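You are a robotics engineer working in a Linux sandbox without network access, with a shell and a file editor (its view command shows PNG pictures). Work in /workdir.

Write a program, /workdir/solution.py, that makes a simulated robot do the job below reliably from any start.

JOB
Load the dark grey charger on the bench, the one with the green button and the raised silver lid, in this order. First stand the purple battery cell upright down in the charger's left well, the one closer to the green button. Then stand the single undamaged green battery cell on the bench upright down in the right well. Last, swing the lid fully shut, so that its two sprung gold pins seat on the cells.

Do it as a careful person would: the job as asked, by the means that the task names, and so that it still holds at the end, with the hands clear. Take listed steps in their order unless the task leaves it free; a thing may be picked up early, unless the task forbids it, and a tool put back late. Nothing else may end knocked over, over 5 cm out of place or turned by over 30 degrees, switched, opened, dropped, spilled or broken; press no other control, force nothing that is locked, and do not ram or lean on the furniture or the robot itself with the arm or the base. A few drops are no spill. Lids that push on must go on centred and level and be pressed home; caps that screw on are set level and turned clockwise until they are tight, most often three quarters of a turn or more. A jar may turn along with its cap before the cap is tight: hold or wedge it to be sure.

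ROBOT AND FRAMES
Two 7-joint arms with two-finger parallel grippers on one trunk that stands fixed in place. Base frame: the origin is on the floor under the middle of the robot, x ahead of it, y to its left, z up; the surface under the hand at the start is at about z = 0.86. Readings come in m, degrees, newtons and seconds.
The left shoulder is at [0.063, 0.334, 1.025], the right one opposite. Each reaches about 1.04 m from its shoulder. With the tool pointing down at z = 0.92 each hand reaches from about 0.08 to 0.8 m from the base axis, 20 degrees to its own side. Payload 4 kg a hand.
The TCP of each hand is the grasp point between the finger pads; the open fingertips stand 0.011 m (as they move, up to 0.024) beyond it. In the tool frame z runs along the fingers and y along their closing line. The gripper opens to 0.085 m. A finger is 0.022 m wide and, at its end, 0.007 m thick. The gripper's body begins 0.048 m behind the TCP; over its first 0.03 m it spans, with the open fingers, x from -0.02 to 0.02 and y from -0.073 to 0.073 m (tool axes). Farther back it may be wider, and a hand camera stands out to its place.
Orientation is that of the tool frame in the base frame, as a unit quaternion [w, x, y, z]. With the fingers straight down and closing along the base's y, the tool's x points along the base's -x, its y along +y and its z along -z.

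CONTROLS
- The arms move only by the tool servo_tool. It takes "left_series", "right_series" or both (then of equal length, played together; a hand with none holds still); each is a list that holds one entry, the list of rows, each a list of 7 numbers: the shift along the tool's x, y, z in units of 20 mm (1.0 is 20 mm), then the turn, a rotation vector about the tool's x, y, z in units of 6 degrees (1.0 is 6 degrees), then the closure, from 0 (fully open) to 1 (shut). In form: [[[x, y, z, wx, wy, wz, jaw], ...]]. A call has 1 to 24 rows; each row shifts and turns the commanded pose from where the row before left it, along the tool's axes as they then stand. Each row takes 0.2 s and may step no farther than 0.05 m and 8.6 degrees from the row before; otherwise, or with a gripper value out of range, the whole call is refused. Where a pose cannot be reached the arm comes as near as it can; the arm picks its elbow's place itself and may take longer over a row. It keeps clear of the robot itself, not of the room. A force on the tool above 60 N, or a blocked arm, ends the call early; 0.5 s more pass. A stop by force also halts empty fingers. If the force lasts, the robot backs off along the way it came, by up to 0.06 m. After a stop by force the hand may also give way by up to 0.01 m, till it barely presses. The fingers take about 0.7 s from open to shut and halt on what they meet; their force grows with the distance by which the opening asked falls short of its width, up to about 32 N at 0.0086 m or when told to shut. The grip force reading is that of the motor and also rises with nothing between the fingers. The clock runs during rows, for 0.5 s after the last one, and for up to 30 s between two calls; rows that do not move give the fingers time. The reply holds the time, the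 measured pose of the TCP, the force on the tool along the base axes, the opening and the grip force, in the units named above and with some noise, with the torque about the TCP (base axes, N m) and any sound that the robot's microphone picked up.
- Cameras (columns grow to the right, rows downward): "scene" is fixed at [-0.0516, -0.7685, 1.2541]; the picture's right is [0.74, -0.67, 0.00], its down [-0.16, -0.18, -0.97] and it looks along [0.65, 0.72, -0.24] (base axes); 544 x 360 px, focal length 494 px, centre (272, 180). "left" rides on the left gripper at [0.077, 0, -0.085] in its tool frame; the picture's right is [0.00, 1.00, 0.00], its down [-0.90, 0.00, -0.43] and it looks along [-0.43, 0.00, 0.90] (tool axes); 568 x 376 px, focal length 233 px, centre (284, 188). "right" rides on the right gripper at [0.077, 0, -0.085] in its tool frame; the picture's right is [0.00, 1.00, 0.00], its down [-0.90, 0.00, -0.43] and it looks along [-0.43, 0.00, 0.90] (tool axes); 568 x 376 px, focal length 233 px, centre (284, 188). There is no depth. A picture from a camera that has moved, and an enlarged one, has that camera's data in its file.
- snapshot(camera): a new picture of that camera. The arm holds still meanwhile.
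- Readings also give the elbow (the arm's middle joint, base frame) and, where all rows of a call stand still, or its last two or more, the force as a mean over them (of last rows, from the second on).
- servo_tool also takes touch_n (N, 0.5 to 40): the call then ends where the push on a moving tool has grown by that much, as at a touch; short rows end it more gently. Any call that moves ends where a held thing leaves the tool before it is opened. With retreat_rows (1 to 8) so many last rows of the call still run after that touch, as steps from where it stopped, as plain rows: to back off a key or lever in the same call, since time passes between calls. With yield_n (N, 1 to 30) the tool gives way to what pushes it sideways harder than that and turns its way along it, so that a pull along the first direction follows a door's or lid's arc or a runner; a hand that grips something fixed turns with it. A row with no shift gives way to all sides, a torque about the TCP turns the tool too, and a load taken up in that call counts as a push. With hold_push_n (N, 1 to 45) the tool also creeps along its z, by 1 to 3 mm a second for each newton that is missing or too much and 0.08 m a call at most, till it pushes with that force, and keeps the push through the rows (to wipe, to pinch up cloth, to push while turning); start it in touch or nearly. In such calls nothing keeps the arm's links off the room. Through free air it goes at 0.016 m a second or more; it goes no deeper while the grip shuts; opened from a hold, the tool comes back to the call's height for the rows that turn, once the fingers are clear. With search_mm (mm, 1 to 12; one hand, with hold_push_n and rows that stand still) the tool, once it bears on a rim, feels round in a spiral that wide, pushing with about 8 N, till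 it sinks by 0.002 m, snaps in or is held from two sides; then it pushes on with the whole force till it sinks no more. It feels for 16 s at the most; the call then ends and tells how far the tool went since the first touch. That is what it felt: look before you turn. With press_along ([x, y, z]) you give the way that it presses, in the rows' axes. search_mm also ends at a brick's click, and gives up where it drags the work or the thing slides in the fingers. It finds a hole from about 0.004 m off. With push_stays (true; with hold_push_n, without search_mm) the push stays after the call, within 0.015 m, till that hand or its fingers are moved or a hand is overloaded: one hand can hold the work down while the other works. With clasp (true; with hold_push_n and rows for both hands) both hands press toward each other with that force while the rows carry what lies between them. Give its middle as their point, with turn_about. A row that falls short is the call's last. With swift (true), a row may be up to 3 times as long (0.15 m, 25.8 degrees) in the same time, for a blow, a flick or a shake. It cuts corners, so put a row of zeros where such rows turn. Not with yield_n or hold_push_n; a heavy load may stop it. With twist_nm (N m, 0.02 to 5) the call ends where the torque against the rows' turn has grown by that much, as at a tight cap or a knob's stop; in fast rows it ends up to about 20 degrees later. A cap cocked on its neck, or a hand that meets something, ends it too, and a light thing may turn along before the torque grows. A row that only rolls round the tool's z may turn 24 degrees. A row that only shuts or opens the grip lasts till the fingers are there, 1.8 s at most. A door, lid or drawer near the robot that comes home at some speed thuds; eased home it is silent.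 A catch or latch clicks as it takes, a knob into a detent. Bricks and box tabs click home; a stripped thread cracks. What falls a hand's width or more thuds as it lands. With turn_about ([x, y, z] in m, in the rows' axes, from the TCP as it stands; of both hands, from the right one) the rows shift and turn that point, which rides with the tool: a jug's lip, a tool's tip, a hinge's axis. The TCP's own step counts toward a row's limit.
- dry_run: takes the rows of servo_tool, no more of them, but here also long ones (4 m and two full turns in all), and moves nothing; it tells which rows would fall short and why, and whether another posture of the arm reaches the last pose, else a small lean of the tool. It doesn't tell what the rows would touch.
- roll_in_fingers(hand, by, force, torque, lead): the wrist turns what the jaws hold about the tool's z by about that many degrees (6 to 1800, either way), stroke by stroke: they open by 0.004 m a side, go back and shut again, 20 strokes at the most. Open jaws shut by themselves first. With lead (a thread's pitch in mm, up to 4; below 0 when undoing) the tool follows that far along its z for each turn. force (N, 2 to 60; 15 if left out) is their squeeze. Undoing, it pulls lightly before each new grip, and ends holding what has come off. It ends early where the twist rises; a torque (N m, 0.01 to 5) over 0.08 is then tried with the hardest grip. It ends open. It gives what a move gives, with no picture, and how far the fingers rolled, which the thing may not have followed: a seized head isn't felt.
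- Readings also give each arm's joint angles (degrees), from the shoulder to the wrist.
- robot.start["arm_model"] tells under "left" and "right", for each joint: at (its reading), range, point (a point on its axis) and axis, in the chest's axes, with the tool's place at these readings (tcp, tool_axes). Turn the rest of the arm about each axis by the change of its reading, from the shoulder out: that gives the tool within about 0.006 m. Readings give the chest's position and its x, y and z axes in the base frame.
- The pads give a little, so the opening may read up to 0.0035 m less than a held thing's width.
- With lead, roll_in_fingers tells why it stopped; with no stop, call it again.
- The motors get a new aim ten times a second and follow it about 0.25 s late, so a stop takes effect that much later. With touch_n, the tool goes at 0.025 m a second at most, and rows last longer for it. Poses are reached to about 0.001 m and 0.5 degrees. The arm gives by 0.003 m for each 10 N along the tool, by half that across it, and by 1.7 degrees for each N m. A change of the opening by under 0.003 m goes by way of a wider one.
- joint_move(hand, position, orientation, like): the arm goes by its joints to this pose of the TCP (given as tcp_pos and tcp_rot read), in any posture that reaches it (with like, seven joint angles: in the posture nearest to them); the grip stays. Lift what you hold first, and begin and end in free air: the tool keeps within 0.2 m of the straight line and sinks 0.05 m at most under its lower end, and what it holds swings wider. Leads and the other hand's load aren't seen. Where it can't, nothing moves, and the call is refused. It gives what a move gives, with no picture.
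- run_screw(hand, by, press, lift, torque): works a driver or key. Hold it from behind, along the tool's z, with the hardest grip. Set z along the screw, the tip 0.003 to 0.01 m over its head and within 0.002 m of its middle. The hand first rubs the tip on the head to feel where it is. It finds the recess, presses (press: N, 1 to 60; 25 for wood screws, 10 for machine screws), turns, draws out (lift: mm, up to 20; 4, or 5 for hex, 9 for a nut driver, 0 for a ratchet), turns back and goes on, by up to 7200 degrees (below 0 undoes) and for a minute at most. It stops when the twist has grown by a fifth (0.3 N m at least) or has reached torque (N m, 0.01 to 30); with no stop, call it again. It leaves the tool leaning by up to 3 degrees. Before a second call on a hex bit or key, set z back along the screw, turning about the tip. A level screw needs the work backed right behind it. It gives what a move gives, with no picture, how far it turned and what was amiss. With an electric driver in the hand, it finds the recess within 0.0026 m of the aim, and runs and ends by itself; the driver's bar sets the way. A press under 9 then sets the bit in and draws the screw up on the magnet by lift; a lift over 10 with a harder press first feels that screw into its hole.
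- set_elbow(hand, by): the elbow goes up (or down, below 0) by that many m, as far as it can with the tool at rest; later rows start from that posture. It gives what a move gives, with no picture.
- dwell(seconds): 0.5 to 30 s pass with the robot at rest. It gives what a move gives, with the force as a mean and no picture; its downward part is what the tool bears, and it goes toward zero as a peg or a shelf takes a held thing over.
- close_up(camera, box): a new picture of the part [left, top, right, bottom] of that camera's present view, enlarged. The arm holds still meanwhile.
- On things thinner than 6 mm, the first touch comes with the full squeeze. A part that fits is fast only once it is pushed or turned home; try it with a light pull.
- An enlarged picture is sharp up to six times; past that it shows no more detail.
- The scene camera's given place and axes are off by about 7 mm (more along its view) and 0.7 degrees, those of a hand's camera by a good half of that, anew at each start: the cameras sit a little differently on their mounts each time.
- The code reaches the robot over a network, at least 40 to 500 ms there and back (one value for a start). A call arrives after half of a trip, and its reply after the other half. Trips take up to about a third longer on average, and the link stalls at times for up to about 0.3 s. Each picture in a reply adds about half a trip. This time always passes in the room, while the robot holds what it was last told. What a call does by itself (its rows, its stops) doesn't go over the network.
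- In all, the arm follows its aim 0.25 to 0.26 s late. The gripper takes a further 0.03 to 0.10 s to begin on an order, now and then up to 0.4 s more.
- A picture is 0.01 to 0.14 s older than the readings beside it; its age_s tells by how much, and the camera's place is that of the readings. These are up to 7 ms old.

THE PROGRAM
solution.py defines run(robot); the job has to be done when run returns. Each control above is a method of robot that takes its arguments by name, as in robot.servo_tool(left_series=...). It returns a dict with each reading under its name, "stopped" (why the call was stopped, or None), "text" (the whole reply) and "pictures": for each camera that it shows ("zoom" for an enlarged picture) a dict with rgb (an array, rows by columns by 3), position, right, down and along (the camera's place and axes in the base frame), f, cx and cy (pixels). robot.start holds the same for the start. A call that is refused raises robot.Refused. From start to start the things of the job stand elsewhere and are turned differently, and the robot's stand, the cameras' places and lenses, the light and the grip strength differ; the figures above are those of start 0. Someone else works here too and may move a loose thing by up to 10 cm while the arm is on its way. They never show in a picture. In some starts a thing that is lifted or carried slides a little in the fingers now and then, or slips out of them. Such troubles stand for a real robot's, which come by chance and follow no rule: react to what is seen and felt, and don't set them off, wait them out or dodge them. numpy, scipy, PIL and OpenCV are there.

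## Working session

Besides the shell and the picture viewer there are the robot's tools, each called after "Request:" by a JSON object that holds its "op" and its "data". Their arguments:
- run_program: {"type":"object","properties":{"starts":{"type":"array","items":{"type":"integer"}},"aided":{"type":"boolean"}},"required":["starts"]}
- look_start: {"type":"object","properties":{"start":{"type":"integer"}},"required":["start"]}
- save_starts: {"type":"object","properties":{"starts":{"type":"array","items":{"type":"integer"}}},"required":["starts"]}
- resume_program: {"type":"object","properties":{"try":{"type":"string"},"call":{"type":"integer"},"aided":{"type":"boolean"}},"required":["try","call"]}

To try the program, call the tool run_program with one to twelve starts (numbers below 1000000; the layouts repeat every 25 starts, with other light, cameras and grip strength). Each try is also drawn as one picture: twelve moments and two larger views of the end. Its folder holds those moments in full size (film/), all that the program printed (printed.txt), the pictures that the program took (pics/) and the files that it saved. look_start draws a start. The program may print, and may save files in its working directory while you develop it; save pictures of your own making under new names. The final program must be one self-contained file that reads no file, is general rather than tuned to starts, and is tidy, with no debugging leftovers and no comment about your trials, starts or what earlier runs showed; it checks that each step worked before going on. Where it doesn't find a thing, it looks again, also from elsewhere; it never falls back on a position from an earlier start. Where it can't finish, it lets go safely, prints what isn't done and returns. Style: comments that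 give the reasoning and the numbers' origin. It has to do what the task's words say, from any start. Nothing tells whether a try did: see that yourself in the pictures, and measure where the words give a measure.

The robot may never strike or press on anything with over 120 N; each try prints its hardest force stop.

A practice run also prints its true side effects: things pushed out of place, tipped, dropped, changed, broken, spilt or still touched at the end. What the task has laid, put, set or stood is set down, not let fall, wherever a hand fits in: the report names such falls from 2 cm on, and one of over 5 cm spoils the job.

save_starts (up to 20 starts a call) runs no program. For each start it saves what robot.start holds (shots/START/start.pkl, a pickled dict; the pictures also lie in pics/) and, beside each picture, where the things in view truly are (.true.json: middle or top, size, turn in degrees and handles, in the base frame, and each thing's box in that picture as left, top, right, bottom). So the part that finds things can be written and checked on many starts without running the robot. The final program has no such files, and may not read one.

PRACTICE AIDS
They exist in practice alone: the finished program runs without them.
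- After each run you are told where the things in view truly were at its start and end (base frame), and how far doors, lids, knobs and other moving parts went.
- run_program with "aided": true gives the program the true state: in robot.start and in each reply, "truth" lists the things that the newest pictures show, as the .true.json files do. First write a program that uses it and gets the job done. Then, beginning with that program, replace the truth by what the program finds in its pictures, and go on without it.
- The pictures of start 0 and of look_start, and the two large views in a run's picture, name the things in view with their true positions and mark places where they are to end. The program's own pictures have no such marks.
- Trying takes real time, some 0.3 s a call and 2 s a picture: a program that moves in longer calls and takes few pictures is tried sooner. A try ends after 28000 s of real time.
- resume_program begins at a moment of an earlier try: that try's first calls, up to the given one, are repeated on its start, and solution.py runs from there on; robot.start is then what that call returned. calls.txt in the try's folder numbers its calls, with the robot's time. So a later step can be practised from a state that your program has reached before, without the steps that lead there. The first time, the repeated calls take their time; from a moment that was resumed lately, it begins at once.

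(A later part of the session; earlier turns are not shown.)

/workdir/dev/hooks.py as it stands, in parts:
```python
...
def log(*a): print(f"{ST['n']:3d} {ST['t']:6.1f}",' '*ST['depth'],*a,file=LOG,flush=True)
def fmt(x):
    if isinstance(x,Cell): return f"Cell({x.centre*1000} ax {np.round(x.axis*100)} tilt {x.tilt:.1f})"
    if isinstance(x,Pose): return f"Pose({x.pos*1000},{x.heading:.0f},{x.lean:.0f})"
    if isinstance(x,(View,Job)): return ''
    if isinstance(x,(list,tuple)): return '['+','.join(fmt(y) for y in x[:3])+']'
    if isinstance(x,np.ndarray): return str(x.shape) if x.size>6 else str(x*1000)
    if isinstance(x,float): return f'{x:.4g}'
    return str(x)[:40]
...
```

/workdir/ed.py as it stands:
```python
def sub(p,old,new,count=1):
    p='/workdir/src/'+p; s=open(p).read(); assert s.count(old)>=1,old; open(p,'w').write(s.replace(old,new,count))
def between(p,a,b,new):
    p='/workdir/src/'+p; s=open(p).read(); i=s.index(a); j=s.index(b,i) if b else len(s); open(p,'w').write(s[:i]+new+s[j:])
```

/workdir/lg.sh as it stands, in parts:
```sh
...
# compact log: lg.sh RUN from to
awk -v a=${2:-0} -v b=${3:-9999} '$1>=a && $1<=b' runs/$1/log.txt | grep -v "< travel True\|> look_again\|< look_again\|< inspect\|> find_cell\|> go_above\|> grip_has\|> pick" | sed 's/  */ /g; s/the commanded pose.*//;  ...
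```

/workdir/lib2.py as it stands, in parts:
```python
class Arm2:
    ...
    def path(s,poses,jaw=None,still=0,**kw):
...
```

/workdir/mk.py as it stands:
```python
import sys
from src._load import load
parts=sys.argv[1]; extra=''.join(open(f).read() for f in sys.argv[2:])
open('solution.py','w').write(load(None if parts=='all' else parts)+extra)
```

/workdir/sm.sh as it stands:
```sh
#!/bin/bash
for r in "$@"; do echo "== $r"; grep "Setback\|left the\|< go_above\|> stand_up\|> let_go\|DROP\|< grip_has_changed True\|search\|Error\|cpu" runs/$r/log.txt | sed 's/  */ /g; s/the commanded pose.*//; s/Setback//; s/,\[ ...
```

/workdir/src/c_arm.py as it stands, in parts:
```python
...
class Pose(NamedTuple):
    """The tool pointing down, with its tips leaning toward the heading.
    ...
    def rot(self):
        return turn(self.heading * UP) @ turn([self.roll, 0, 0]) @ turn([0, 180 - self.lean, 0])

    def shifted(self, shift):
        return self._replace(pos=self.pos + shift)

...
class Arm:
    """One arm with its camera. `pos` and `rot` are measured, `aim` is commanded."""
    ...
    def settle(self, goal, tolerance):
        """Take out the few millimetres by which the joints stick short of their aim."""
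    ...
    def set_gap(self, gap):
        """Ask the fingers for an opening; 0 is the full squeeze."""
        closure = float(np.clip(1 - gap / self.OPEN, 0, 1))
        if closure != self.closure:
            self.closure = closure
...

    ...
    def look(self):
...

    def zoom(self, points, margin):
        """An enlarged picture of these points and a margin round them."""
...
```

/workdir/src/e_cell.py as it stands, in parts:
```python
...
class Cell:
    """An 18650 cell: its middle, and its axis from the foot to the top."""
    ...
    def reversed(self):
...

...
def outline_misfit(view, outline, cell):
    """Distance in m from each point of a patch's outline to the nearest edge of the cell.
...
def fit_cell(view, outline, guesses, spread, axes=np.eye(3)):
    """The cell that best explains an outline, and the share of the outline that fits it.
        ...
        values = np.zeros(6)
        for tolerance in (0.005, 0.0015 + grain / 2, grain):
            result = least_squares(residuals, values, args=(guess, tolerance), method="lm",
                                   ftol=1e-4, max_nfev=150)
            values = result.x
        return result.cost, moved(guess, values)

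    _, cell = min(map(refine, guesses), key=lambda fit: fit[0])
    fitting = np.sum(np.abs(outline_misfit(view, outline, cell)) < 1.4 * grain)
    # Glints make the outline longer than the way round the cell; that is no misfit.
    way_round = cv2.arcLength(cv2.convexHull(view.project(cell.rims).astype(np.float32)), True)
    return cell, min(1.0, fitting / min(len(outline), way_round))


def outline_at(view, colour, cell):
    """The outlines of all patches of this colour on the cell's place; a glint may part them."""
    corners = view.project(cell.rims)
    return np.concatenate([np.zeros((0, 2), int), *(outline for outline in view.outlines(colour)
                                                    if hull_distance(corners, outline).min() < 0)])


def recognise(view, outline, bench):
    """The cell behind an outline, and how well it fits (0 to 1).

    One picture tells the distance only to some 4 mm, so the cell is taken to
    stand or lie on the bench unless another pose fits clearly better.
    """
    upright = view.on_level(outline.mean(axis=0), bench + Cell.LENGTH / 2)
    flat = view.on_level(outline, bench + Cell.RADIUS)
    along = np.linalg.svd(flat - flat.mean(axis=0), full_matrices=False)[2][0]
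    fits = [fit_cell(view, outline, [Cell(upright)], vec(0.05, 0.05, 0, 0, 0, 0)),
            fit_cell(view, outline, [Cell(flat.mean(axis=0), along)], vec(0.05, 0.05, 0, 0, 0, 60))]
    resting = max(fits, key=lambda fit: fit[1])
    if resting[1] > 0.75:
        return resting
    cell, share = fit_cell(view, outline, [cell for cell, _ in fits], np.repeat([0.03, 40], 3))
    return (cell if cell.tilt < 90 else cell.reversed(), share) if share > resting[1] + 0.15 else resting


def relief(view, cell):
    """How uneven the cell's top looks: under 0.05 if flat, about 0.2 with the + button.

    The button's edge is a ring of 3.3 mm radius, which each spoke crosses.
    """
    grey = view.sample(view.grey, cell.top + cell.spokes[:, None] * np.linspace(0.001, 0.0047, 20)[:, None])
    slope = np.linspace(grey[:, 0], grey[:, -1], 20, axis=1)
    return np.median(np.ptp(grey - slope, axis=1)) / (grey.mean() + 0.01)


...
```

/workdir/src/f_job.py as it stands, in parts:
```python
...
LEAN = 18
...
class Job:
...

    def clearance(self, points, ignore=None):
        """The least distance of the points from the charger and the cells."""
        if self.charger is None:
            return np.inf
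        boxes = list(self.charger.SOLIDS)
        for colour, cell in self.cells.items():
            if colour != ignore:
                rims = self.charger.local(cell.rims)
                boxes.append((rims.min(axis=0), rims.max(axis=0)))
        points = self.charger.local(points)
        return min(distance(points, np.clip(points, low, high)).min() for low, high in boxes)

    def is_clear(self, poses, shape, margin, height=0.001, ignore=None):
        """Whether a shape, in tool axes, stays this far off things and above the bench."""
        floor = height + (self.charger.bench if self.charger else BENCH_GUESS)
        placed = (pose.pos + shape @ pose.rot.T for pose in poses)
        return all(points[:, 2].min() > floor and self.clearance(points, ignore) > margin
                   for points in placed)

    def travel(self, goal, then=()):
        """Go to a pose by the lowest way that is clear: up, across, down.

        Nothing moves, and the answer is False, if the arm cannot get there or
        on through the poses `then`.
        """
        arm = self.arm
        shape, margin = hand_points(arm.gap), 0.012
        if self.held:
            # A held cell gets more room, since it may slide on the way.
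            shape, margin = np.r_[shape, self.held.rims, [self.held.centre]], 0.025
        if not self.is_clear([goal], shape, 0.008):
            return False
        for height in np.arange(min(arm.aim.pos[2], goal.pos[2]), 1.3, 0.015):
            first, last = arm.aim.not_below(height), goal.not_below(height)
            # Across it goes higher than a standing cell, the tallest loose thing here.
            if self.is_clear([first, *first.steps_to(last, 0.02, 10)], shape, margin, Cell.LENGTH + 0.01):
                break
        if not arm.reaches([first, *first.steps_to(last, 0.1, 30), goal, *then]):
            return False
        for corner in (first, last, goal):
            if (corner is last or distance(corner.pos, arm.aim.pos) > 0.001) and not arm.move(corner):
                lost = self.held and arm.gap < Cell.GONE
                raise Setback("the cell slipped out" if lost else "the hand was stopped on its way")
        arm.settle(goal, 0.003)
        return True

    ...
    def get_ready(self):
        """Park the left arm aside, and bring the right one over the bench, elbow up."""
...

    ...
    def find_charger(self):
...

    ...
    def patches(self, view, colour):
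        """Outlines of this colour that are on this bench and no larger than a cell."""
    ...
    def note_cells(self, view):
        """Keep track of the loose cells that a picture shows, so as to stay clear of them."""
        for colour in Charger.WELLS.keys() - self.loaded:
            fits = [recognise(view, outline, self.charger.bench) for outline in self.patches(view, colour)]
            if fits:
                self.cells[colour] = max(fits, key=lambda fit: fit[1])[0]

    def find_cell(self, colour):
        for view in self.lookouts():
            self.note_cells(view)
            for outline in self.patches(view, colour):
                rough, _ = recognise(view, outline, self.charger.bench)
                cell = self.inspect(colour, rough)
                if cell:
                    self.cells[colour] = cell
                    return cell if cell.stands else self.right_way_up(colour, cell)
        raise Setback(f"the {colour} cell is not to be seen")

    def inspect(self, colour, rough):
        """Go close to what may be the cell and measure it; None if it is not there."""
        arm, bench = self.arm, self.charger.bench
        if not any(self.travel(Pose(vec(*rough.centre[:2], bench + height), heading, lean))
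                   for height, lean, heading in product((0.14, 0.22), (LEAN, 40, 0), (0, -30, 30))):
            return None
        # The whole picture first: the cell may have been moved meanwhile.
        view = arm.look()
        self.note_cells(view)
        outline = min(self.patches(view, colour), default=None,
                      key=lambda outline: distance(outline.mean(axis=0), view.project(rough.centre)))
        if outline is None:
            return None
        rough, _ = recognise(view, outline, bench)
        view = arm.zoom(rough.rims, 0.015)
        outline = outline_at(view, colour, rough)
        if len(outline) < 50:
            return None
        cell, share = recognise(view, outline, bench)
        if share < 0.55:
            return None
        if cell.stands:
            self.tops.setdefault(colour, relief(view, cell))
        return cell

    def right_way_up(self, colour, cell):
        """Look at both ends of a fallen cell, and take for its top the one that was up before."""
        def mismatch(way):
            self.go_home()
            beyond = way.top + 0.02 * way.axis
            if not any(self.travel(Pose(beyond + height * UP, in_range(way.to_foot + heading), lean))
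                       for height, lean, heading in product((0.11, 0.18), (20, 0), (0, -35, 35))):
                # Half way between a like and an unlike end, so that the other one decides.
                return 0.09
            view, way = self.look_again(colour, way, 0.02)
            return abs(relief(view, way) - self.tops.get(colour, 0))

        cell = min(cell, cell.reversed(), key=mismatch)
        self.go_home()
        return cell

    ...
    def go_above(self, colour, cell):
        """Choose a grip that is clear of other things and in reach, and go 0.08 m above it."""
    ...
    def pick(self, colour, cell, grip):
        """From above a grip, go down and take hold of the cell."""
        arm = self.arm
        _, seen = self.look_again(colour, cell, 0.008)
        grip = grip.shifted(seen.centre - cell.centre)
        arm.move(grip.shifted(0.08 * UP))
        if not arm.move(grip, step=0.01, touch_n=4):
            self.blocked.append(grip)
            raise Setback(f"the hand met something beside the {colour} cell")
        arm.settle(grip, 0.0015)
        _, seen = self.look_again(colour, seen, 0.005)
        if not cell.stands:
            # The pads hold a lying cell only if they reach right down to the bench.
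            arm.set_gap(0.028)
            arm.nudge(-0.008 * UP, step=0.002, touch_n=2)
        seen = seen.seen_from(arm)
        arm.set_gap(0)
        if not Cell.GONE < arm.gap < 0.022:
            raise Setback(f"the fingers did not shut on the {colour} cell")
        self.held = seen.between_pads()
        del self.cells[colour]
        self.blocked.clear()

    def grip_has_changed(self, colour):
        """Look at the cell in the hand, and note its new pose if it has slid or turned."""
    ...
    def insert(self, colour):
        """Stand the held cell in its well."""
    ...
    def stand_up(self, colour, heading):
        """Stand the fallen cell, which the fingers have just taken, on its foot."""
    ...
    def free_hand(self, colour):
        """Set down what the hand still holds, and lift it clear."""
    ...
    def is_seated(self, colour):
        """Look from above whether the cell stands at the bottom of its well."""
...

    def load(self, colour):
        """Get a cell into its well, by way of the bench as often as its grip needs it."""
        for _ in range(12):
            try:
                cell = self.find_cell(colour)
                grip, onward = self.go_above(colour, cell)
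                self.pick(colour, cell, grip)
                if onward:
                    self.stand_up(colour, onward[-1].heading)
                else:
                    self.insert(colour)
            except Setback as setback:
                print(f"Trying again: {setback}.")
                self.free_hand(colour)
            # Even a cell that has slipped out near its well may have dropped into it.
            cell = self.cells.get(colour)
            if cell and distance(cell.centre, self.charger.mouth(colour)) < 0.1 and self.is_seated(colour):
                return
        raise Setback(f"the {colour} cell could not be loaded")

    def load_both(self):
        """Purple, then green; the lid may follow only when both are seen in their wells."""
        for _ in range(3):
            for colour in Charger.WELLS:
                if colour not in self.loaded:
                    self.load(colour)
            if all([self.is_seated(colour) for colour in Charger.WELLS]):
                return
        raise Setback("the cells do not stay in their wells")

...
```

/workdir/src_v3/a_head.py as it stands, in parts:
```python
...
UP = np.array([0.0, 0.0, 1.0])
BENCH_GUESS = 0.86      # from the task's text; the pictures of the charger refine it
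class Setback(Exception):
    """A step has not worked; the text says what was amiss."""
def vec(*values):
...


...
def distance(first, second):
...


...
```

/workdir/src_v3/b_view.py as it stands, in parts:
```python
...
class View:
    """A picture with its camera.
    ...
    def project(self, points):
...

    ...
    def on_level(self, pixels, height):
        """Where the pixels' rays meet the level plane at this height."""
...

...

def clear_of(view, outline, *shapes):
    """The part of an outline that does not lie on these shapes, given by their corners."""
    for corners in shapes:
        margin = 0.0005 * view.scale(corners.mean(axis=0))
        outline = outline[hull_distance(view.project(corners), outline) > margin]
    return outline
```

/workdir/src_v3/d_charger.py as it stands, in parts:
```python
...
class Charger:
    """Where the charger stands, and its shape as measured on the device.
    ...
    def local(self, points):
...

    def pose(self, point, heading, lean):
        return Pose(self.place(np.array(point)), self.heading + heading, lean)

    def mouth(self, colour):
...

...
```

```bash
cd /workdir && cat > /tmp/e3.py <<'EOF'
import sys; sys.path.insert(0,'/workdir')
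from ed import *
C='c_arm.py'; F='f_job.py'; E='e_cell.py'; D='d_charger.py'
sub(D,'''    def pose(self, point, heading, lean):''','''    def clearance(self, points, loose=()):
        """The least distance of the points from the solids and from boxes round the loose things."""
        boxes = self.SOLIDS + [(corners.min(axis=0), corners.max(axis=0)) for corners in map(self.local, loose)]
        points = self.local(points)
        return min(distance(points, np.clip(points, low, high)).min() for low, high in boxes)

    def pose(self, point, heading, lean):''')
between(F,'''    def clearance(self, points, ignore=None):''','''    def travel(self, goal''','''    def is_clear(self, poses, shape, margin, height=0.001, ignore=None):
        """Whether a shape, in tool axes, stays this far off things and above the bench."""
        points = np.concatenate([pose.pos + shape @ pose.rot.T for pose in poses])
        if self.charger is None:
            return points[:, 2].min() > BENCH_GUESS + height
        cells = [cell.rims for colour, cell in self.cells.items() if colour != ignore]
        return points[:, 2].min() > self.charger.bench + height and self.charger.clearance(points, cells) > margin

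''')
between(E,'''def recognise(view, outline, bench):''','''def relief(''','''def recognise(view, outline, charger):
    """The cell behind an outline, and how well it fits (0 to 1).

    One picture tells the distance only to some 4 mm, so the cell is taken to
    stand or lie on the bench unless a pose on the charger fits clearly better.
    """
    upright = view.on_level(outline.mean(axis=0), charger.bench + Cell.LENGTH / 2)
    flat = view.on_level(outline, charger.bench + Cell.RADIUS)
    along = np.linalg.svd(flat - flat.mean(axis=0), full_matrices=False)[2][0]
    fits = [fit_cell(view, outline, [Cell(upright)], vec(0.05, 0.05, 0, 0, 0, 0)),
            fit_cell(view, outline, [Cell(flat.mean(axis=0), along)], vec(0.05, 0.05, 0, 0, 0, 60))]
    resting = max(fits, key=lambda fit: fit[1])
    if resting[1] > 0.75:
        return resting
    cell, share = fit_cell(view, outline, [cell for cell, _ in fits], np.repeat([0.03, 40], 3))
    borne = charger.clearance(cell.rims) < 0.012 and -0.005 < cell.lowest - charger.bench < 0.09
    if borne and share > resting[1] + 0.15:
        return cell if cell.tilt < 90 else cell.reversed(), share
    return resting


''')
between(E,'''    fitting = np.sum(np.abs(outline_misfit''','''def outline_at(''','''    way_round = cv2.arcLength(cv2.convexHull(view.project(cell.rims).astype(np.float32)), True)
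    # A glint bites into the patch: its outline gets longer than the way round
    # the cell, which is no misfit, and its convex hull may be the truer one.
    return cell, min(1.0, max(np.sum(np.abs(outline_misfit(view, line, cell)) < 1.4 * grain)
                              / min(len(line), way_round) for line in (outline, drawn_taut(outline))))


''')
sub('b_view.py','''def clear_of(''','''def drawn_taut(outline):
    """Points all round an outline's convex hull, about a pixel apart."""
    hull = cv2.convexHull(outline.astype(np.int32))[:, 0]
    return np.concatenate([np.linspace(start, end, max(1, round(distance(start, end))), endpoint=False)
                           for start, end in zip(hull, np.roll(hull, -1, axis=0))])


def clear_of(''')
sub(F,"recognise(view, outline, self.charger.bench) for","recognise(view, outline, self.charger) for")
sub(F,"rough, _ = recognise(view, outline, self.charger.bench)","rough, _ = recognise(view, outline, self.charger)")
between(F,'''    def inspect(self, colour, rough):''','''    def right_way_up(''','''    def inspect(self, colour, rough):
        """Go close to what may be the cell and measure it; None if it is not there."""
        arm, sightings = self.arm, []
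        # If glints or something in front spoil the fit, another side may do better.
        for heading in (0, -40, 35):
            if not any(self.travel(Pose(vec(*rough.centre[:2], self.charger.bench + height), heading, lean))
                       for height, lean in product((0.14, 0.22), (LEAN, 40, 0))):
                continue
            # The whole picture first: the cell may have been moved meanwhile.
            view = arm.look()
            self.note_cells(view)
            outline = min(self.patches(view, colour), default=None,
                          key=lambda outline: distance(outline.mean(axis=0), view.project(rough.centre)))
            if outline is None:
                continue
            rough, _ = recognise(view, outline, self.charger)
            view = arm.zoom(rough.rims, 0.015)
            outline = outline_at(view, colour, rough)
            if len(outline) > 50:
                sightings.append((*recognise(view, outline, self.charger), view))
                if sightings[-1][1] > 0.75:
                    break
        cell, share, view = max(sightings, key=lambda sighting: sighting[1], default=(None, 0, None))
        if share < 0.6:
            return None
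        if cell.stands:
            self.tops.setdefault(colour, relief(view, cell))
        return cell

''')
EOF
python3 /tmp/e3.py && cat > dev/deep.py <<'EOF'

_grips=Job.grips
def _g(self,colour,cell):
    for g,o in _grips(self,colour,cell):
        yield (g.shifted(-0.024*UP) if cell.stands else g),o
Job.grips=_g
def _i(self,colour):
    if self.held.axis[2]<-0.8:
        self.travel(Pose(vec(0.45,0.03,1.05),0,18)); self.grip_has_changed(colour)
        t=ST['truth'].get(colour+' battery cell'); log('DEEP along',round(distance(np.array(t['centre']),self.arm.pos)*1000,1))
    raise Setback('cycle')
Job.insert=_i
def test(robot):
    job=Job(robot); job.get_ready(); job.find_charger()
    with suppress(Setback): job.load('green')
EOF
python3 mk.py all dev/hooks.py dev/deep.py && python3 - <<'EOF'
import pickle,time
from src._load import load as L
exec(L('abcde'))
F=[f for f in pickle.load(open('runs/023_start53/fits.pkl','rb')) if f[0] in (207,228,60) and f[8][5]==0]
for n,p,cast,m,ol,c,a,s,sp,tr in F:
    c,s=recognise(View(p,m,cast),ol,Charger(vec(0.68,-0.125,0.9005),0)); print(n,c.centre,c.tilt,s)
EOF
```

```text
60 [ 0.50247475 -0.14252451  0.893     ] 0.0 0.8397291196388262
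207 [ 0.56493785 -0.10101874  0.893     ] 0.0 0.524008350730689
228 [ 0.5781296  -0.10115372  0.893     ] 0.0 0.8671726755218216
```

Request:
{"op": "run_program", "data": {"starts": [53,57], "aided": true}}

```text
start 53: the program ran to its end; ended at 548 s after 417 calls; force stops 0; side effects: none; picture: runs/024_start53/film.png
truly, at the start (base frame, m): purple battery cell middle [0.52, -0.054, 0.892], turned 10.0 degrees; left charger well top [0.68, -0.105, 0.872], turned -180.0 degrees; green battery cell middle [0.502, -0.143, 0.892], turned 102.0 degrees; right charger well top [0.68, -0.145, 0.872], turned -180.0 degrees; charger lid middle [0.767, -0.125, 1.004], turned to 100.0 degrees (shut 0.0, open 100.0); tin lid middle [0.58, -0.6, 1.068], turned -90.0 degrees; charger start button middle [0.655, -0.016, 0.904], slid to -0.0 (shut 0.0, open 0.004); sponge middle [0.4, -0.62, 0.976]; quarantine tin middle [0.58, -0.6, 1.014], turned -90.0 degrees; charger mode switch middle [0.712, -0.029, 0.912], turned to 0.0 degrees (shut -60.0, open 60.0)
truly, at the end (base frame, m): purple battery cell middle [0.52, -0.054, 0.892], turned 10.0 degrees; left charger well top [0.68, -0.105, 0.872], turned -180.0 degrees; green battery cell middle [0.496, -0.201, 0.892], turned -96.0 degrees; right charger well top [0.68, -0.145, 0.872], turned -180.0 degrees; charger lid middle [0.767, -0.125, 1.004], turned to 100.0 degrees (shut 0.0, open 100.0); charger start button middle [0.655, -0.016, 0.904], slid to -0.0 (shut 0.0, open 0.004); charger right contact pin middle [0.756, -0.145, 1.026], slid to -0.0 (shut 0.0, open 0.004); charger mode switch middle [0.712, -0.029, 0.912], turned to 0.0 degrees (shut -60.0, open 60.0); module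 tray middle [0.562, 0.433, 0.87], turned -180.0 degrees; cell charger cord middle [0.87, -0.238, 0.875]; quarantine tin middle [0.58, -0.6, 1.014], turned -90.0 degrees; cell charger plug middle [0.917, -0.28, 0.955], turned -90.0 degrees; sponge middle [0.4, -0.62, 0.976]
truly, parts that move: charger lid turns from 0 (shut) to 100 (open) degrees: 100 at the start, 100 to 100 on the way, 100 at the end; charger start button slides from 0 (shut) to 4 (open) mm: -0 at the start, -0 to -0 on the way, -0 at the end; charger mode switch turns from -60 (shut) to 60 (open) degrees: 0 at the start, 0 to 0 on the way, 0 at the end; charger right contact pin slides from 0 (shut) to 4 (open) mm: -0 at the start, -0 to -0 on the way, -0 at the end; charger left contact pin slides from 0 (shut) to 4 (open) mm: -0 at the start, -0 to -0 on the way, -0 at the end; scan button slides from 0 (shut) to 4 (open) mm: -0 at the start, -0 to -0 on the way, -0 at the end
Trying again: cycle.
Trying again: cycle.
Trying again: cycle.
Trying again: cycle.
Trying again: cycle.
Trying again: cycle.
Trying again: cycle.
Trying again: the cell slipped out.
Trying again: cycle.

start 57: the program ran to its end; ended at 498 s after 441 calls; force stops 0; side effects: none; picture: runs/024_start57/film.png
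truly, at the start (base frame, m): purple battery cell middle [0.498, 0.026, 0.892], turned -56.0 degrees; left charger well top [0.68, -0.055, 0.872], turned -180.0 degrees; green battery cell middle [0.332, -0.068, 0.892], turned 132.0 degrees; right charger well top [0.68, -0.095, 0.872], turned -180.0 degrees; charger lid middle [0.767, -0.075, 1.004], turned to 100.0 degrees (shut 0.0, open 100.0); charger start button middle [0.655, 0.034, 0.904], slid to -0.0 (shut 0.0, open 0.004); charger mode switch middle [0.712, 0.021, 0.912], turned to 0.0 degrees (shut -60.0, open 60.0)
truly, at the end (base frame, m): purple battery cell middle [0.498, 0.026, 0.892], turned -56.0 degrees; left charger well top [0.68, -0.055, 0.872], turned -180.0 degrees; green battery cell middle [0.338, 0.054, 0.892], turned 59.0 degrees; right charger well top [0.68, -0.095, 0.872], turned -180.0 degrees; charger lid middle [0.767, -0.075, 1.004], turned to 100.0 degrees (shut 0.0, open 100.0); charger start button middle [0.655, 0.034, 0.904], slid to -0.0 (shut 0.0, open 0.004); charger mode switch middle [0.712, 0.021, 0.912], turned to 0.0 degrees (shut -60.0, open 60.0); module tray middle [0.562, 0.471, 0.87], turned -180.0 degrees
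truly, parts that move: charger lid turns from 0 (shut) to 100 (open) degrees: 100 at the start, 100 to 100 on the way, 100 at the end; charger start button slides from 0 (shut) to 4 (open) mm: -0 at the start, -0 to -0 on the way, -0 at the end; charger mode switch turns from -60 (shut) to 60 (open) degrees: 0 at the start, 0 to 0 on the way, 0 at the end; charger right contact pin slides from 0 (shut) to 4 (open) mm: -0 at the start, -0 to -0 on the way, -0 at the end; charger left contact pin slides from 0 (shut) to 4 (open) mm: -0 at the start, -0 to -0 on the way, -0 at the end
Trying again: cycle.
Trying again: cycle.
Trying again: cycle.
Trying again: cycle.
Trying again: cycle.
Trying again: the green cell slipped out.
Trying again: cycle.
Trying again: cycle.
Trying again: the green cell is no longer where it was.
```

```bash
cd /workdir && for r in 024_start53 024_start57; do grep "DEEP\|! travel\|! grip_has\|< grip_has_changed True\|! look_again\|! stand" runs/$r/log.txt | awk '{printf "%s:%s ", $1, ($3=="DEEP"?$5:$3 $4)}'; echo; done; grep "no longer" -B3 runs/024_start57/log.txt | sed 's/  */ /g' | cut -c1-170 | head -4
```

```text
42:<grip_has_changed 42:17.4 73:5.3 77:<grip_has_changed 108:<grip_has_changed 108:6.8 138:4.8 140:!travel 206:<grip_has_changed 206:15.4 236:<grip_has_changed 236:7.0 266:182.7 268:!travel 335:!travel 408:<grip_has_changed 408:5.7 
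45:5.6 77:<grip_has_changed 77:23.9 110:<grip_has_changed 110:19.2 141:6.1 144:!travel 213:<grip_has_changed 213:8.5 244:!grip_has_changed 287:<grip_has_changed 316:6.1 348:6.0 351:!travel 392:!look_again 
390 428.1 servo {'touch_n': 4} [360. 25.3 890.6] F [-0.1 0.6 0.1] 0.0453 
391 428.9 > look_again green Cell([383.9 1.7 870.5] ax [-67. 75. 0.] tilt 90.0) 0.005
392 428.9 fit Cell([383.9 1.7 870.5] ax [-67. 75. 0.] tilt 90.0) 0.00 err [ 72.9 -68.3 1.5] tilt 90
392 428.9 ! look_again Setback('the green cell is no longer where it was')
```

```bash
cd /workdir && cat > /tmp/e4.py <<'EOF'
import sys; sys.path.insert(0,'/workdir')
from ed import *
F='f_job.py'
between(F,'''    def load(self, colour):''','''    def load_both(self):''','''    def load(self, colour):
        """Get a cell into its well, by way of the bench as often as its grip needs it."""
        for _ in range(12):
            try:
                # One that has slipped out and fallen into its well is lifted and set in properly.
                cell = self.cells.get(colour)
                fell_in = (cell and distance(cell.centre, self.charger.mouth(colour)) < 0.06
                           and self.is_seated(colour))
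                cell = self.cells[colour] if fell_in else self.find_cell(colour)
                grip, onward = self.go_above(colour, cell)
                self.pick(colour, cell, grip)
                if onward:
                    self.stand_up(colour, onward[-1].heading)
                    continue
                self.insert(colour)
                if self.is_seated(colour):
                    return
            except Setback as setback:
                print(f"Trying again: {setback}.")
                self.free_hand(colour)
        if colour not in self.loaded:
            raise Setback(f"the {colour} cell could not be loaded")

''')
sub(F,'''        del self.cells[colour]
''','''        del self.cells[colour]
        self.loaded.discard(colour)
''')
EOF
python3 /tmp/e4.py && cat > dev/drop2.py <<'EOF'

# ---- dev: let the cell go on the way down to its well
_ins=Job.insert; DROP={'left':{'purple':1,'green':1},'armed':False}
def _insert(self,colour):
    DROP['armed']=DROP['left'][colour]>0 and self.held.axis[2]<-0.8
    if DROP['armed']: DROP['left'][colour]-=1
    try: return _ins(self,colour)
    finally: DROP['armed']=False
Job.insert=_insert
_follow=Arm.follow
def _f(self,poses,**o):
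    if DROP['armed'] and o.get('touch_n')==3:
        DROP['armed']=False
        rng=np.random.default_rng(int(abs(self.pos[0]*1e4+self.pos[1]*3e4)))
        k=int(rng.integers(1,len(poses))); _follow(self,poses[:k],**o)
        if rng.random()<0.6: self.settle(poses[k-1],0.0008)
        log('DROP',k,fmt(self.aim)); self.set_gap(0.026); self.set_gap(0)
        return False
    return _follow(self,poses,**o)
Arm.follow=_f
EOF
python3 mk.py all dev/hooks.py dev/drop2.py; echo ok
```

```text
ok
```

Request:
{"op": "run_program", "data": {"starts": [51,55,59,61], "aided": true}}

```text
start 51: the program ran to its end; ended at 311 s after 279 calls; force stops 0; side effects: purple cell tipped; purple cell was dropped, not set down; purple battery cell was let fall 6 cm into its place; picture: runs/025_start51/film.png
truly, at the start (base frame, m): purple battery cell middle [0.552, 0.063, 0.892], turned -164.0 degrees; left charger well top [0.68, -0.055, 0.872], turned -180.0 degrees; green battery cell middle [0.541, -0.001, 0.892], turned 63.0 degrees; right charger well top [0.68, -0.095, 0.872], turned -180.0 degrees; charger lid middle [0.767, -0.075, 1.004], turned to 100.0 degrees (shut 0.0, open 100.0); tin lid middle [0.58, -0.55, 1.068], turned -90.0 degrees; sponge middle [0.4, -0.57, 0.976]; quarantine tin middle [0.58, -0.55, 1.014], turned -90.0 degrees; charger start button middle [0.655, 0.034, 0.904], slid to -0.0 (shut 0.0, open 0.004)
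truly, at the end (base frame, m): purple battery cell middle [0.726, -0.079, 0.873], turned -1.0 degrees; left charger well top [0.68, -0.055, 0.872], turned -180.0 degrees; green battery cell middle [0.541, -0.001, 0.892], turned 63.0 degrees; right charger well top [0.68, -0.095, 0.872], turned -180.0 degrees; charger lid middle [0.767, -0.075, 1.004], turned to 100.0 degrees (shut 0.0, open 100.0); module tray middle [0.562, 0.452, 0.87], turned -180.0 degrees; charger start button middle [0.655, 0.034, 0.904], slid to -0.0 (shut 0.0, open 0.004); charger mode switch middle [0.712, 0.021, 0.912], turned to 0.0 degrees (shut -60.0, open 60.0)
truly, parts that move: charger lid turns from 0 (shut) to 100 (open) degrees: 100 at the start, 100 to 100 on the way, 100 at the end; charger start button slides from 0 (shut) to 4 (open) mm: -0 at the start, -0 to -0 on the way, -0 at the end; charger mode switch turns from -60 (shut) to 60 (open) degrees: 0 at the start, 0 to 0 on the way, 0 at the end; charger right contact pin slides from 0 (shut) to 4 (open) mm: -0 at the start, -0 to -0 on the way, -0 at the end; charger left contact pin slides from 0 (shut) to 4 (open) mm: -0 at the start, -0 to -0 on the way, -0 at the end; scan button slides from 0 (shut) to 4 (open) mm: -0 at the start, -0 to -0 on the way, -0 at the end
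Trying again: the purple cell met something above its well.
Trying again: the purple cell is not to be seen.
Trying again: the purple cell is not to be seen.
Trying again: the purple cell is not to be seen.
Trying again: the purple cell is not to be seen.
Trying again: the purple cell is not to be seen.
Trying again: the fingers cannot get at the purple cell.
Trying again: the purple cell is not to be seen.
Trying again: the purple cell is not to be seen.
Trying again: the purple cell is not to be seen.
Trying again: the purple cell is not to be seen.
Trying again: the purple cell is not to be seen.
Giving up, as the purple cell could not be loaded. Not done: the purple cell is not in its well; the green cell is not in its well; the lid is not shut.

start 55: the program ran to its end; ended at 708 s after 592 calls; force stops 0; side effects: cell tipped; purple cell was dropped, not set down; purple battery cell was let fall 8 cm into its place; picture: runs/025_start55/film.png
truly, at the start (base frame, m): purple battery cell middle [0.429, 0.044, 0.892], turned -175.0 degrees; left charger well top [0.63, -0.105, 0.872], turned 180.0 degrees; green battery cell middle [0.434, -0.116, 0.892], turned 178.0 degrees; right charger well top [0.63, -0.145, 0.872], turned 180.0 degrees; charger lid middle [0.717, -0.125, 1.004], turned to 100.0 degrees (shut 0.0, open 100.0); charger start button middle [0.605, -0.016, 0.904], slid to -0.0 (shut 0.0, open 0.004); charger mode switch middle [0.662, -0.029, 0.912], turned to 0.0 degrees (shut -60.0, open 60.0)
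truly, at the end (base frame, m): purple battery cell middle [0.63, -0.105, 0.904], turned -169.0 degrees; left charger well top [0.63, -0.105, 0.872], turned 180.0 degrees; green battery cell middle [0.616, -0.124, 0.909], turned -147.0 degrees; right charger well top [0.63, -0.145, 0.872], turned 180.0 degrees; charger lid middle [0.717, -0.125, 1.004], turned to 100.0 degrees (shut 0.0, open 100.0); module tray middle [0.512, 0.494, 0.87], turned 180.0 degrees; charger start button middle [0.605, -0.016, 0.904], slid to -0.0 (shut 0.0, open 0.004); charger mode switch middle [0.662, -0.029, 0.912], turned to 0.0 degrees (shut -60.0, open 60.0)
truly, parts that move: charger lid turns from 0 (shut) to 100 (open) degrees: 100 at the start, 100 to 100 on the way, 100 at the end; charger start button slides from 0 (shut) to 4 (open) mm: -0 at the start, -0 to -0 on the way, -0 at the end; charger mode switch turns from -60 (shut) to 60 (open) degrees: 0 at the start, 0 to 0 on the way, 0 at the end; charger left contact pin slides from 0 (shut) to 4 (open) mm: -0 at the start, -0 to -0 on the way, -0 at the end; charger right contact pin slides from 0 (shut) to 4 (open) mm: -0 at the start, -0 to -0 on the way, -0 at the end
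Trying again: the purple cell met something above its well.
Trying again: the green cell met something above its well.
Trying again: the fingers cannot get at the green cell.
Trying again: the fingers cannot get at the green cell.
Trying again: the fingers cannot get at the green cell.
Trying again: the fingers cannot get at the green cell.
Trying again: the fingers cannot get at the green cell.
Trying again: the fingers cannot get at the green cell.
Trying again: the fingers cannot get at the green cell.
Trying again: the fingers cannot get at the green cell.
Trying again: the fingers cannot get at the green cell.
Trying again: the fingers cannot get at the green cell.
Trying again: the fingers cannot get at the green cell.
Giving up, as the green cell could not be loaded. Not done: the green cell is not in its well; the lid is not shut.

start 59: the program ran to its end; ended at 701 s after 614 calls; force stops 0; side effects: cell tipped; purple cell tipped; cell was dropped, not set down; green battery cell was let fall 6 cm into its place; picture: runs/025_start59/film.png
truly, at the start (base frame, m): purple battery cell middle [0.666, 0.115, 0.892], turned -111.0 degrees; left charger well top [0.73, -0.055, 0.872], turned 180.0 degrees; green battery cell middle [0.625, -0.061, 0.892], turned 149.0 degrees; right charger well top [0.73, -0.095, 0.872], turned 180.0 degrees; charger lid middle [0.817, -0.075, 1.004], turned to 100.0 degrees (shut 0.0, open 100.0); module tray middle [0.562, 0.41, 0.87], turned 180.0 degrees; charger start button middle [0.705, 0.034, 0.904], slid to -0.0 (shut 0.0, open 0.004); sponge middle [0.45, -0.57, 0.976]; tin lid middle [0.63, -0.55, 1.068], turned -90.0 degrees
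truly, at the end (base frame, m): purple battery cell middle [0.73, -0.056, 0.904], turned -109.0 degrees; left charger well top [0.73, -0.055, 0.872], turned 180.0 degrees; green battery cell middle [0.777, -0.061, 0.873], turned 6.0 degrees; right charger well top [0.73, -0.095, 0.872], turned 180.0 degrees; charger lid middle [0.817, -0.075, 1.004], turned to 100.0 degrees (shut 0.0, open 100.0); module tray middle [0.562, 0.41, 0.87], turned 180.0 degrees
truly, parts that move: charger lid turns from 0 (shut) to 100 (open) degrees: 100 at the start, 100 to 100 on the way, 100 at the end; charger start button slides from 0 (shut) to 4 (open) mm: -0 at the start, -0 to -0 on the way, -0 at the end; charger mode switch turns from -60 (shut) to 60 (open) degrees: 0 at the start, 0 to 0 on the way, 0 at the end; charger left contact pin slides from 0 (shut) to 4 (open) mm: -0 at the start, -0 to -0 on the way, -0 at the end; charger right contact pin slides from 0 (shut) to 4 (open) mm: -0 at the start, -0 to -0 on the way, -0 at the end; scan button slides from 0 (shut) to 4 (open) mm: -0 at the start, -0 to -0 on the way, -0 at the end; kitchen scale tare button slides from 0 (shut) to 2 (open) mm: -0 at the start, -0 to -0 on the way, -0 at the end
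Trying again: the purple cell met something above its well.
Trying again: the green cell met something above its well.
Trying again: the fingers cannot get at the green cell.
Trying again: the green cell is not to be seen.
Trying again: the green cell is no longer where it was.
Trying again: the green cell is not to be seen.
Trying again: the green cell is no longer where it was.
Trying again: the fingers cannot get at the green cell.
Trying again: the fingers cannot get at the green cell.
Trying again: the fingers cannot get at the green cell.
Trying again: the green cell is not to be seen.
Trying again: the fingers cannot get at the green cell.
Giving up, as the green cell could not be loaded. Not done: the green cell is not in its well; the lid is not shut.

start 61: the program ran to its end; ended at 284 s after 276 calls; force stops 0; side effects: purple cell tipped; purple cell was dropped, not set down; purple battery cell was let fall 7 cm into its place; picture: runs/025_start61/film.png
truly, at the start (base frame, m): purple battery cell middle [0.421, 0.072, 0.892], turned 0.0 degrees; left charger well top [0.63, -0.105, 0.872], turned 180.0 degrees; green battery cell middle [0.466, -0.185, 0.892], turned 60.0 degrees; right charger well top [0.63, -0.145, 0.872], turned 180.0 degrees; charger lid middle [0.717, -0.125, 1.004], turned to 100.0 degrees (shut 0.0, open 100.0); tin lid middle [0.53, -0.6, 1.068], turned -90.0 degrees; charger start button middle [0.605, -0.016, 0.904], slid to -0.0 (shut 0.0, open 0.004); quarantine tin middle [0.53, -0.6, 1.014], turned -90.0 degrees; sponge middle [0.35, -0.62, 0.976]; charger mode switch middle [0.662, -0.029, 0.912], turned to 0.0 degrees (shut -60.0, open 60.0)
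truly, at the end (base frame, m): purple battery cell middle [0.686, -0.102, 0.896], turned -170.0 degrees; left charger well top [0.63, -0.105, 0.872], turned 180.0 degrees; green battery cell middle [0.466, -0.185, 0.892], turned 60.0 degrees; right charger well top [0.63, -0.145, 0.872], turned 180.0 degrees; charger lid middle [0.717, -0.125, 1.004], turned to 100.0 degrees (shut 0.0, open 100.0); module tray middle [0.512, 0.48, 0.87], turned 180.0 degrees; charger start button middle [0.605, -0.016, 0.904], slid to -0.0 (shut 0.0, open 0.004); charger mode switch middle [0.662, -0.029, 0.912], turned to 0.0 degrees (shut -60.0, open 60.0)
truly, parts that move: charger lid turns from 0 (shut) to 100 (open) degrees: 100 at the start, 100 to 100 on the way, 100 at the end; charger start button slides from 0 (shut) to 4 (open) mm: -0 at the start, -0 to -0 on the way, -0 at the end; charger mode switch turns from -60 (shut) to 60 (open) degrees: 0 at the start, 0 to 0 on the way, 0 at the end; charger left contact pin slides from 0 (shut) to 4 (open) mm: -0 at the start, -0 to -0 on the way, -0 at the end; charger right contact pin slides from 0 (shut) to 4 (open) mm: -0 at the start, -0 to -0 on the way, -0 at the end
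Trying again: the purple cell met something above its well.
Trying again: the fingers cannot get at the purple cell.
Trying again: the fingers cannot get at the purple cell.
Trying again: the fingers cannot get at the purple cell.
Trying again: the fingers cannot get at the purple cell.
Trying again: the fingers cannot get at the purple cell.
Trying again: the fingers cannot get at the purple cell.
Trying again: the fingers cannot get at the purple cell.
Trying again: the fingers cannot get at the purple cell.
Trying again: the fingers cannot get at the purple cell.
Trying again: the fingers cannot get at the purple cell.
Trying again: the fingers cannot get at the purple cell.
Giving up, as the purple cell could not be loaded. Not done: the purple cell is not in its well; the green cell is not in its well; the lid is not shut.
```

```bash
cd /workdir && for r in 025_start55 025_start59; do echo == $r; awk '/DROP/{p=1} /find_cell green/{exit} p' runs/$r/log.txt | grep -v "dry:\|travel\|> look_again\|< look_again\|< inspect\|> go_above\|> grip_has\|> pick\|changed False" | sed 's/  */ /g; s/the commanded pose.*//; s/the force on the tool changed by as much as was asked/TOUCH/' | cut -c1-130 | head -32; done
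```

```text
== 025_start55
 47 41.6 DROP 4 Pose([ 630.6 -104.4 1014.4],-0,18)
 49 43.8 ! insert Setback('the purple cell met something above its well')
 49 43.8 > free_hand purple
 51 45.7 > is_seated purple
 54 46.6 fit Cell([ 629.7 -104.7 905.7] ax [ -2. 0. 100.] tilt 1.0) 1.00 err [-0.3 0.3 1.7] tilt 0
 54 46.6 < is_seated True
 57 48.7 < go_above [Pose([ 630.3 -104.8 933.1],-0,18),[]]
 58 48.7 fit Cell([ 630.2 -104.6 904.6] ax [ 0. 0. 100.] tilt 0.0) 0.79 err [0.2 0.4 0.6] tilt 0
 60 53.5 servo {'touch_n': 4} [ 629.4 -103.8 934.9] F [-0.4 0.7 0. ] 0.0449 
 62 54.2 fit Cell([ 630.2 -104.4 904.6] ax [ 0. 0. 100.] tilt 0.0) 0.84 err [0.2 0.6 0.6] tilt 0
 63 55.5 > insert purple
 67 57.6 fit Cell([ 633.8 -103.7 1021.7] ax [ 3. -1. 100.] tilt 2.0) 0.91 err [ 1.8 0.3 -1.3] tilt 0
 68 61.8 servo {'touch_n': 3} [ 628.5 -106.9 969.1] F [ 0. -0.1 -1.1] 0.0181 
 70 62.6 fit Cell([ 627.3 -104.6 942.6] ax [ -3. 1. 100.] tilt 1.8) 1.00 err [-2.7 0.4 2.6] tilt 1
 71 66.3 servo {'touch_n': 3} [ 628.9 -104.4 933.6] F [-0.3 -0.9 -0.5] 0.0181 stopped in row 15 (right hand): TOUCH; 
 71 66.3 > let_go purple 0.026
 73 68.9 > is_seated purple
 76 69.7 fit Cell([ 629.4 -104.7 906.6] ax [ -2. 0. 100.] tilt 1.3) 1.00 err [0.4 0.3 2.6] tilt 0
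 76 69.7 < is_seated True
 76 69.7 > find_cell green
 82 75.4 > inspect green Cell([ 435.6 -116. 892.6] ax [ 0. 0. 100.] tilt 0.0)
 86 77.6 fit Cell([ 435.9 -115.7 892.6] ax [ 0. 0. 100.] tilt 0.0) 0.85 err [1.9 0.3 0.6] tilt 0
 86 77.6 fit Cell([ 452.2 -117.1 869.2] ax [100. -10. -0.] tilt 90.0) 0.52 err [ 18.2 -1.1 -22.8] tilt 0
 86 77.6 relief 0.005
 86 77.6 < find_cell Cell([ 435.9 -115.7 892.6] ax [ 0. 0. 100.] tilt 0.0)
 89 80.1 < go_above [Pose([ 435.9 -115.7 921.1],-0,18),[]]
 90 80.1 fit Cell([ 435.8 -115.5 892.6] ax [ 0. 0. 100.] tilt 0.0) 0.80 err [1.8 0.5 0.6] tilt 0
 92 84.9 servo {'touch_n': 4} [ 433.2 -115.9 921.6] F [ 0.3 0.2 -1.2] 0.0453 
 94 85.7 fit Cell([ 434.9 -115.4 892.6] ax [ 0. 0. 100.] tilt 0.0) 0.89 err [0.9 0.6 0.6] tilt 0
 95 87.0 > insert green
 99 90.3 fit Cell([ 628.6 -145.3 1021.6] ax [ 1. -0. 100.] tilt 0.8) 0.95 err [0.6 0.7 0.6] tilt 0
100 93.4 servo {'touch_n': 3} [ 633.3 -147.2 996.2] F [-0.2 0.3 -0.3] 0.0183 
== 025_start59
 46 63.5 DROP 5 Pose([ 731.5 -55.9 1005.9],0,18)
 48 66.0 ! insert Setback('the purple cell met something above its well')
 48 66.0 > free_hand purple
 50 68.3 > is_seated purple
 53 69.5 fit Cell([729.7 -56.1 904.7] ax [ 0. 0. 100.] tilt 0.0) 0.00 err [88.7 4.9 12.7] tilt 180
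 53 69.5 < is_seated False
 53 69.5 > find_cell purple
 58 76.2 > inspect purple Cell([660.9 -60. 869.3] ax [100. 5. 0.] tilt 90.0)
 62 79.8 fit Cell([641.2 -62. 892.7] ax [ 0. 0. 100.] tilt 0.0) 1.00 err [ 0.2 -1. 0.7] tilt 180
 62 79.8 fit Cell([658.9 -63.7 869.3] ax [100. -10. -0.] tilt 90.0) 0.48 err [ 17.9 -2.7 -22.7] tilt 180
 62 79.8 relief 0.274
 62 79.8 < find_cell Cell([641.2 -62. 892.7] ax [ 0. 0. 100.] tilt 0.0)
 65 83.5 < go_above [Pose([641.2 -62. 921.2],0,18),[]]
 66 83.5 fit Cell([642.3 -61.8 892.7] ax [ 0. 0. 100.] tilt 0.0) 0.91 err [ 1.3 -0.8 0.7] tilt 180
 68 88.9 servo {'touch_n': 4} [642.5 -64.6 922.5] F [-0.3 -0.6 -0.4] 0.0451 
 70 89.8 fit Cell([641.3 -61.6 892.7] ax [ 0. 0. 100.] tilt 0.0) 0.93 err [ 0.3 -0.6 0.7] tilt 180
 71 91.7 > insert purple
 76 96.0 fit Cell([ 728.1 -54.4 1023.4] ax [ -2. -0. 100.] tilt 1.1) 1.00 err [-1.9 -0.4 1.4] tilt 180
 77 100.7 servo {'touch_n': 3} [730.8 -57. 969. ] F [-0.3 -0.1 -0.1] 0.0187 
 79 101.6 fit Cell([726.9 -57.1 941.9] ax [ -3. 0. 100.] tilt 1.6) 1.00 err [-2.1 -1.1 1.9] tilt 180
 80 105.8 servo {'touch_n': 3} [731.9 -56. 934.1] F [1.9 2.6 0. ] 0.0187 stopped in row 14 (right hand): TOUCH; 
 80 105.8 > let_go purple 0.026
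 82 108.7 > is_seated purple
 85 109.9 fit Cell([729.2 -56.7 906. ] ax [ -1. 0. 100.] tilt 0.6) 1.00 err [-0.8 -0.7 2. ] tilt 180
 85 109.9 < is_seated True
 85 109.9 > find_cell green
 91 117.4 > inspect green Cell([590.4 -70.3 869.3] ax [97. 23. -0.] tilt 90.0)
 95 120.8 fit Cell([571.1 -72.3 892.7] ax [ 0. 0. 100.] tilt 0.0) 0.18 err [-20.9 -3.3 23.7] tilt 90
 95 120.8 fit Cell([591.3 -70.1 869.3] ax [97. 24. -0.] tilt 90.0) 1.00 err [-0.7 -1.1 0.3] tilt 90
 95 120.8 > right_way_up green Cell([591.3 -70.1 869.3] ax [97. 24. -0.] tilt 90.0)
103 132.2 fit Cell([591.2 -70.8 869.3] ax [97. 24. -0.] tilt 90.0) 1.00 err [-0.8 -1.8 0.3] tilt 90
103 132.2 relief 0.286
```

```bash
cd /workdir && ls runs/025_start51/pics | tail -8; python3 - <<'EOF'
from PIL import Image
import glob
ims=[]
for r in ('51','55','61'):
    z=sorted(glob.glob(f'runs/025_start{r}/pics/*zoom*.png')); w=sorted(glob.glob(f'runs/025_start{r}/pics/*right*.png'))
    for f in (z[-1],):
        im=Image.open(f).convert('RGB'); ims.append(im.resize((int(im.width*400/im.height),400)))
im=Image.open(sorted(glob.glob('runs/025_start51/pics/*right*.png'))[-1]).convert('RGB'); ims.append(im.resize((int(im.width*400/im.height),400)))
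W=sum(i.width for i in ims); M=Image.new('RGB',(W,400)); x=0
for i in ims: M.paste(i,(x,0)); x+=i.width
M.save('pics/m.png'); print(M.size)
EOF
```

```text
299_right.json
299_right.png
302_right.json
302_right.png
306_right.json
306_right.png
309_right.json
309_right.png
(2416, 400)
```

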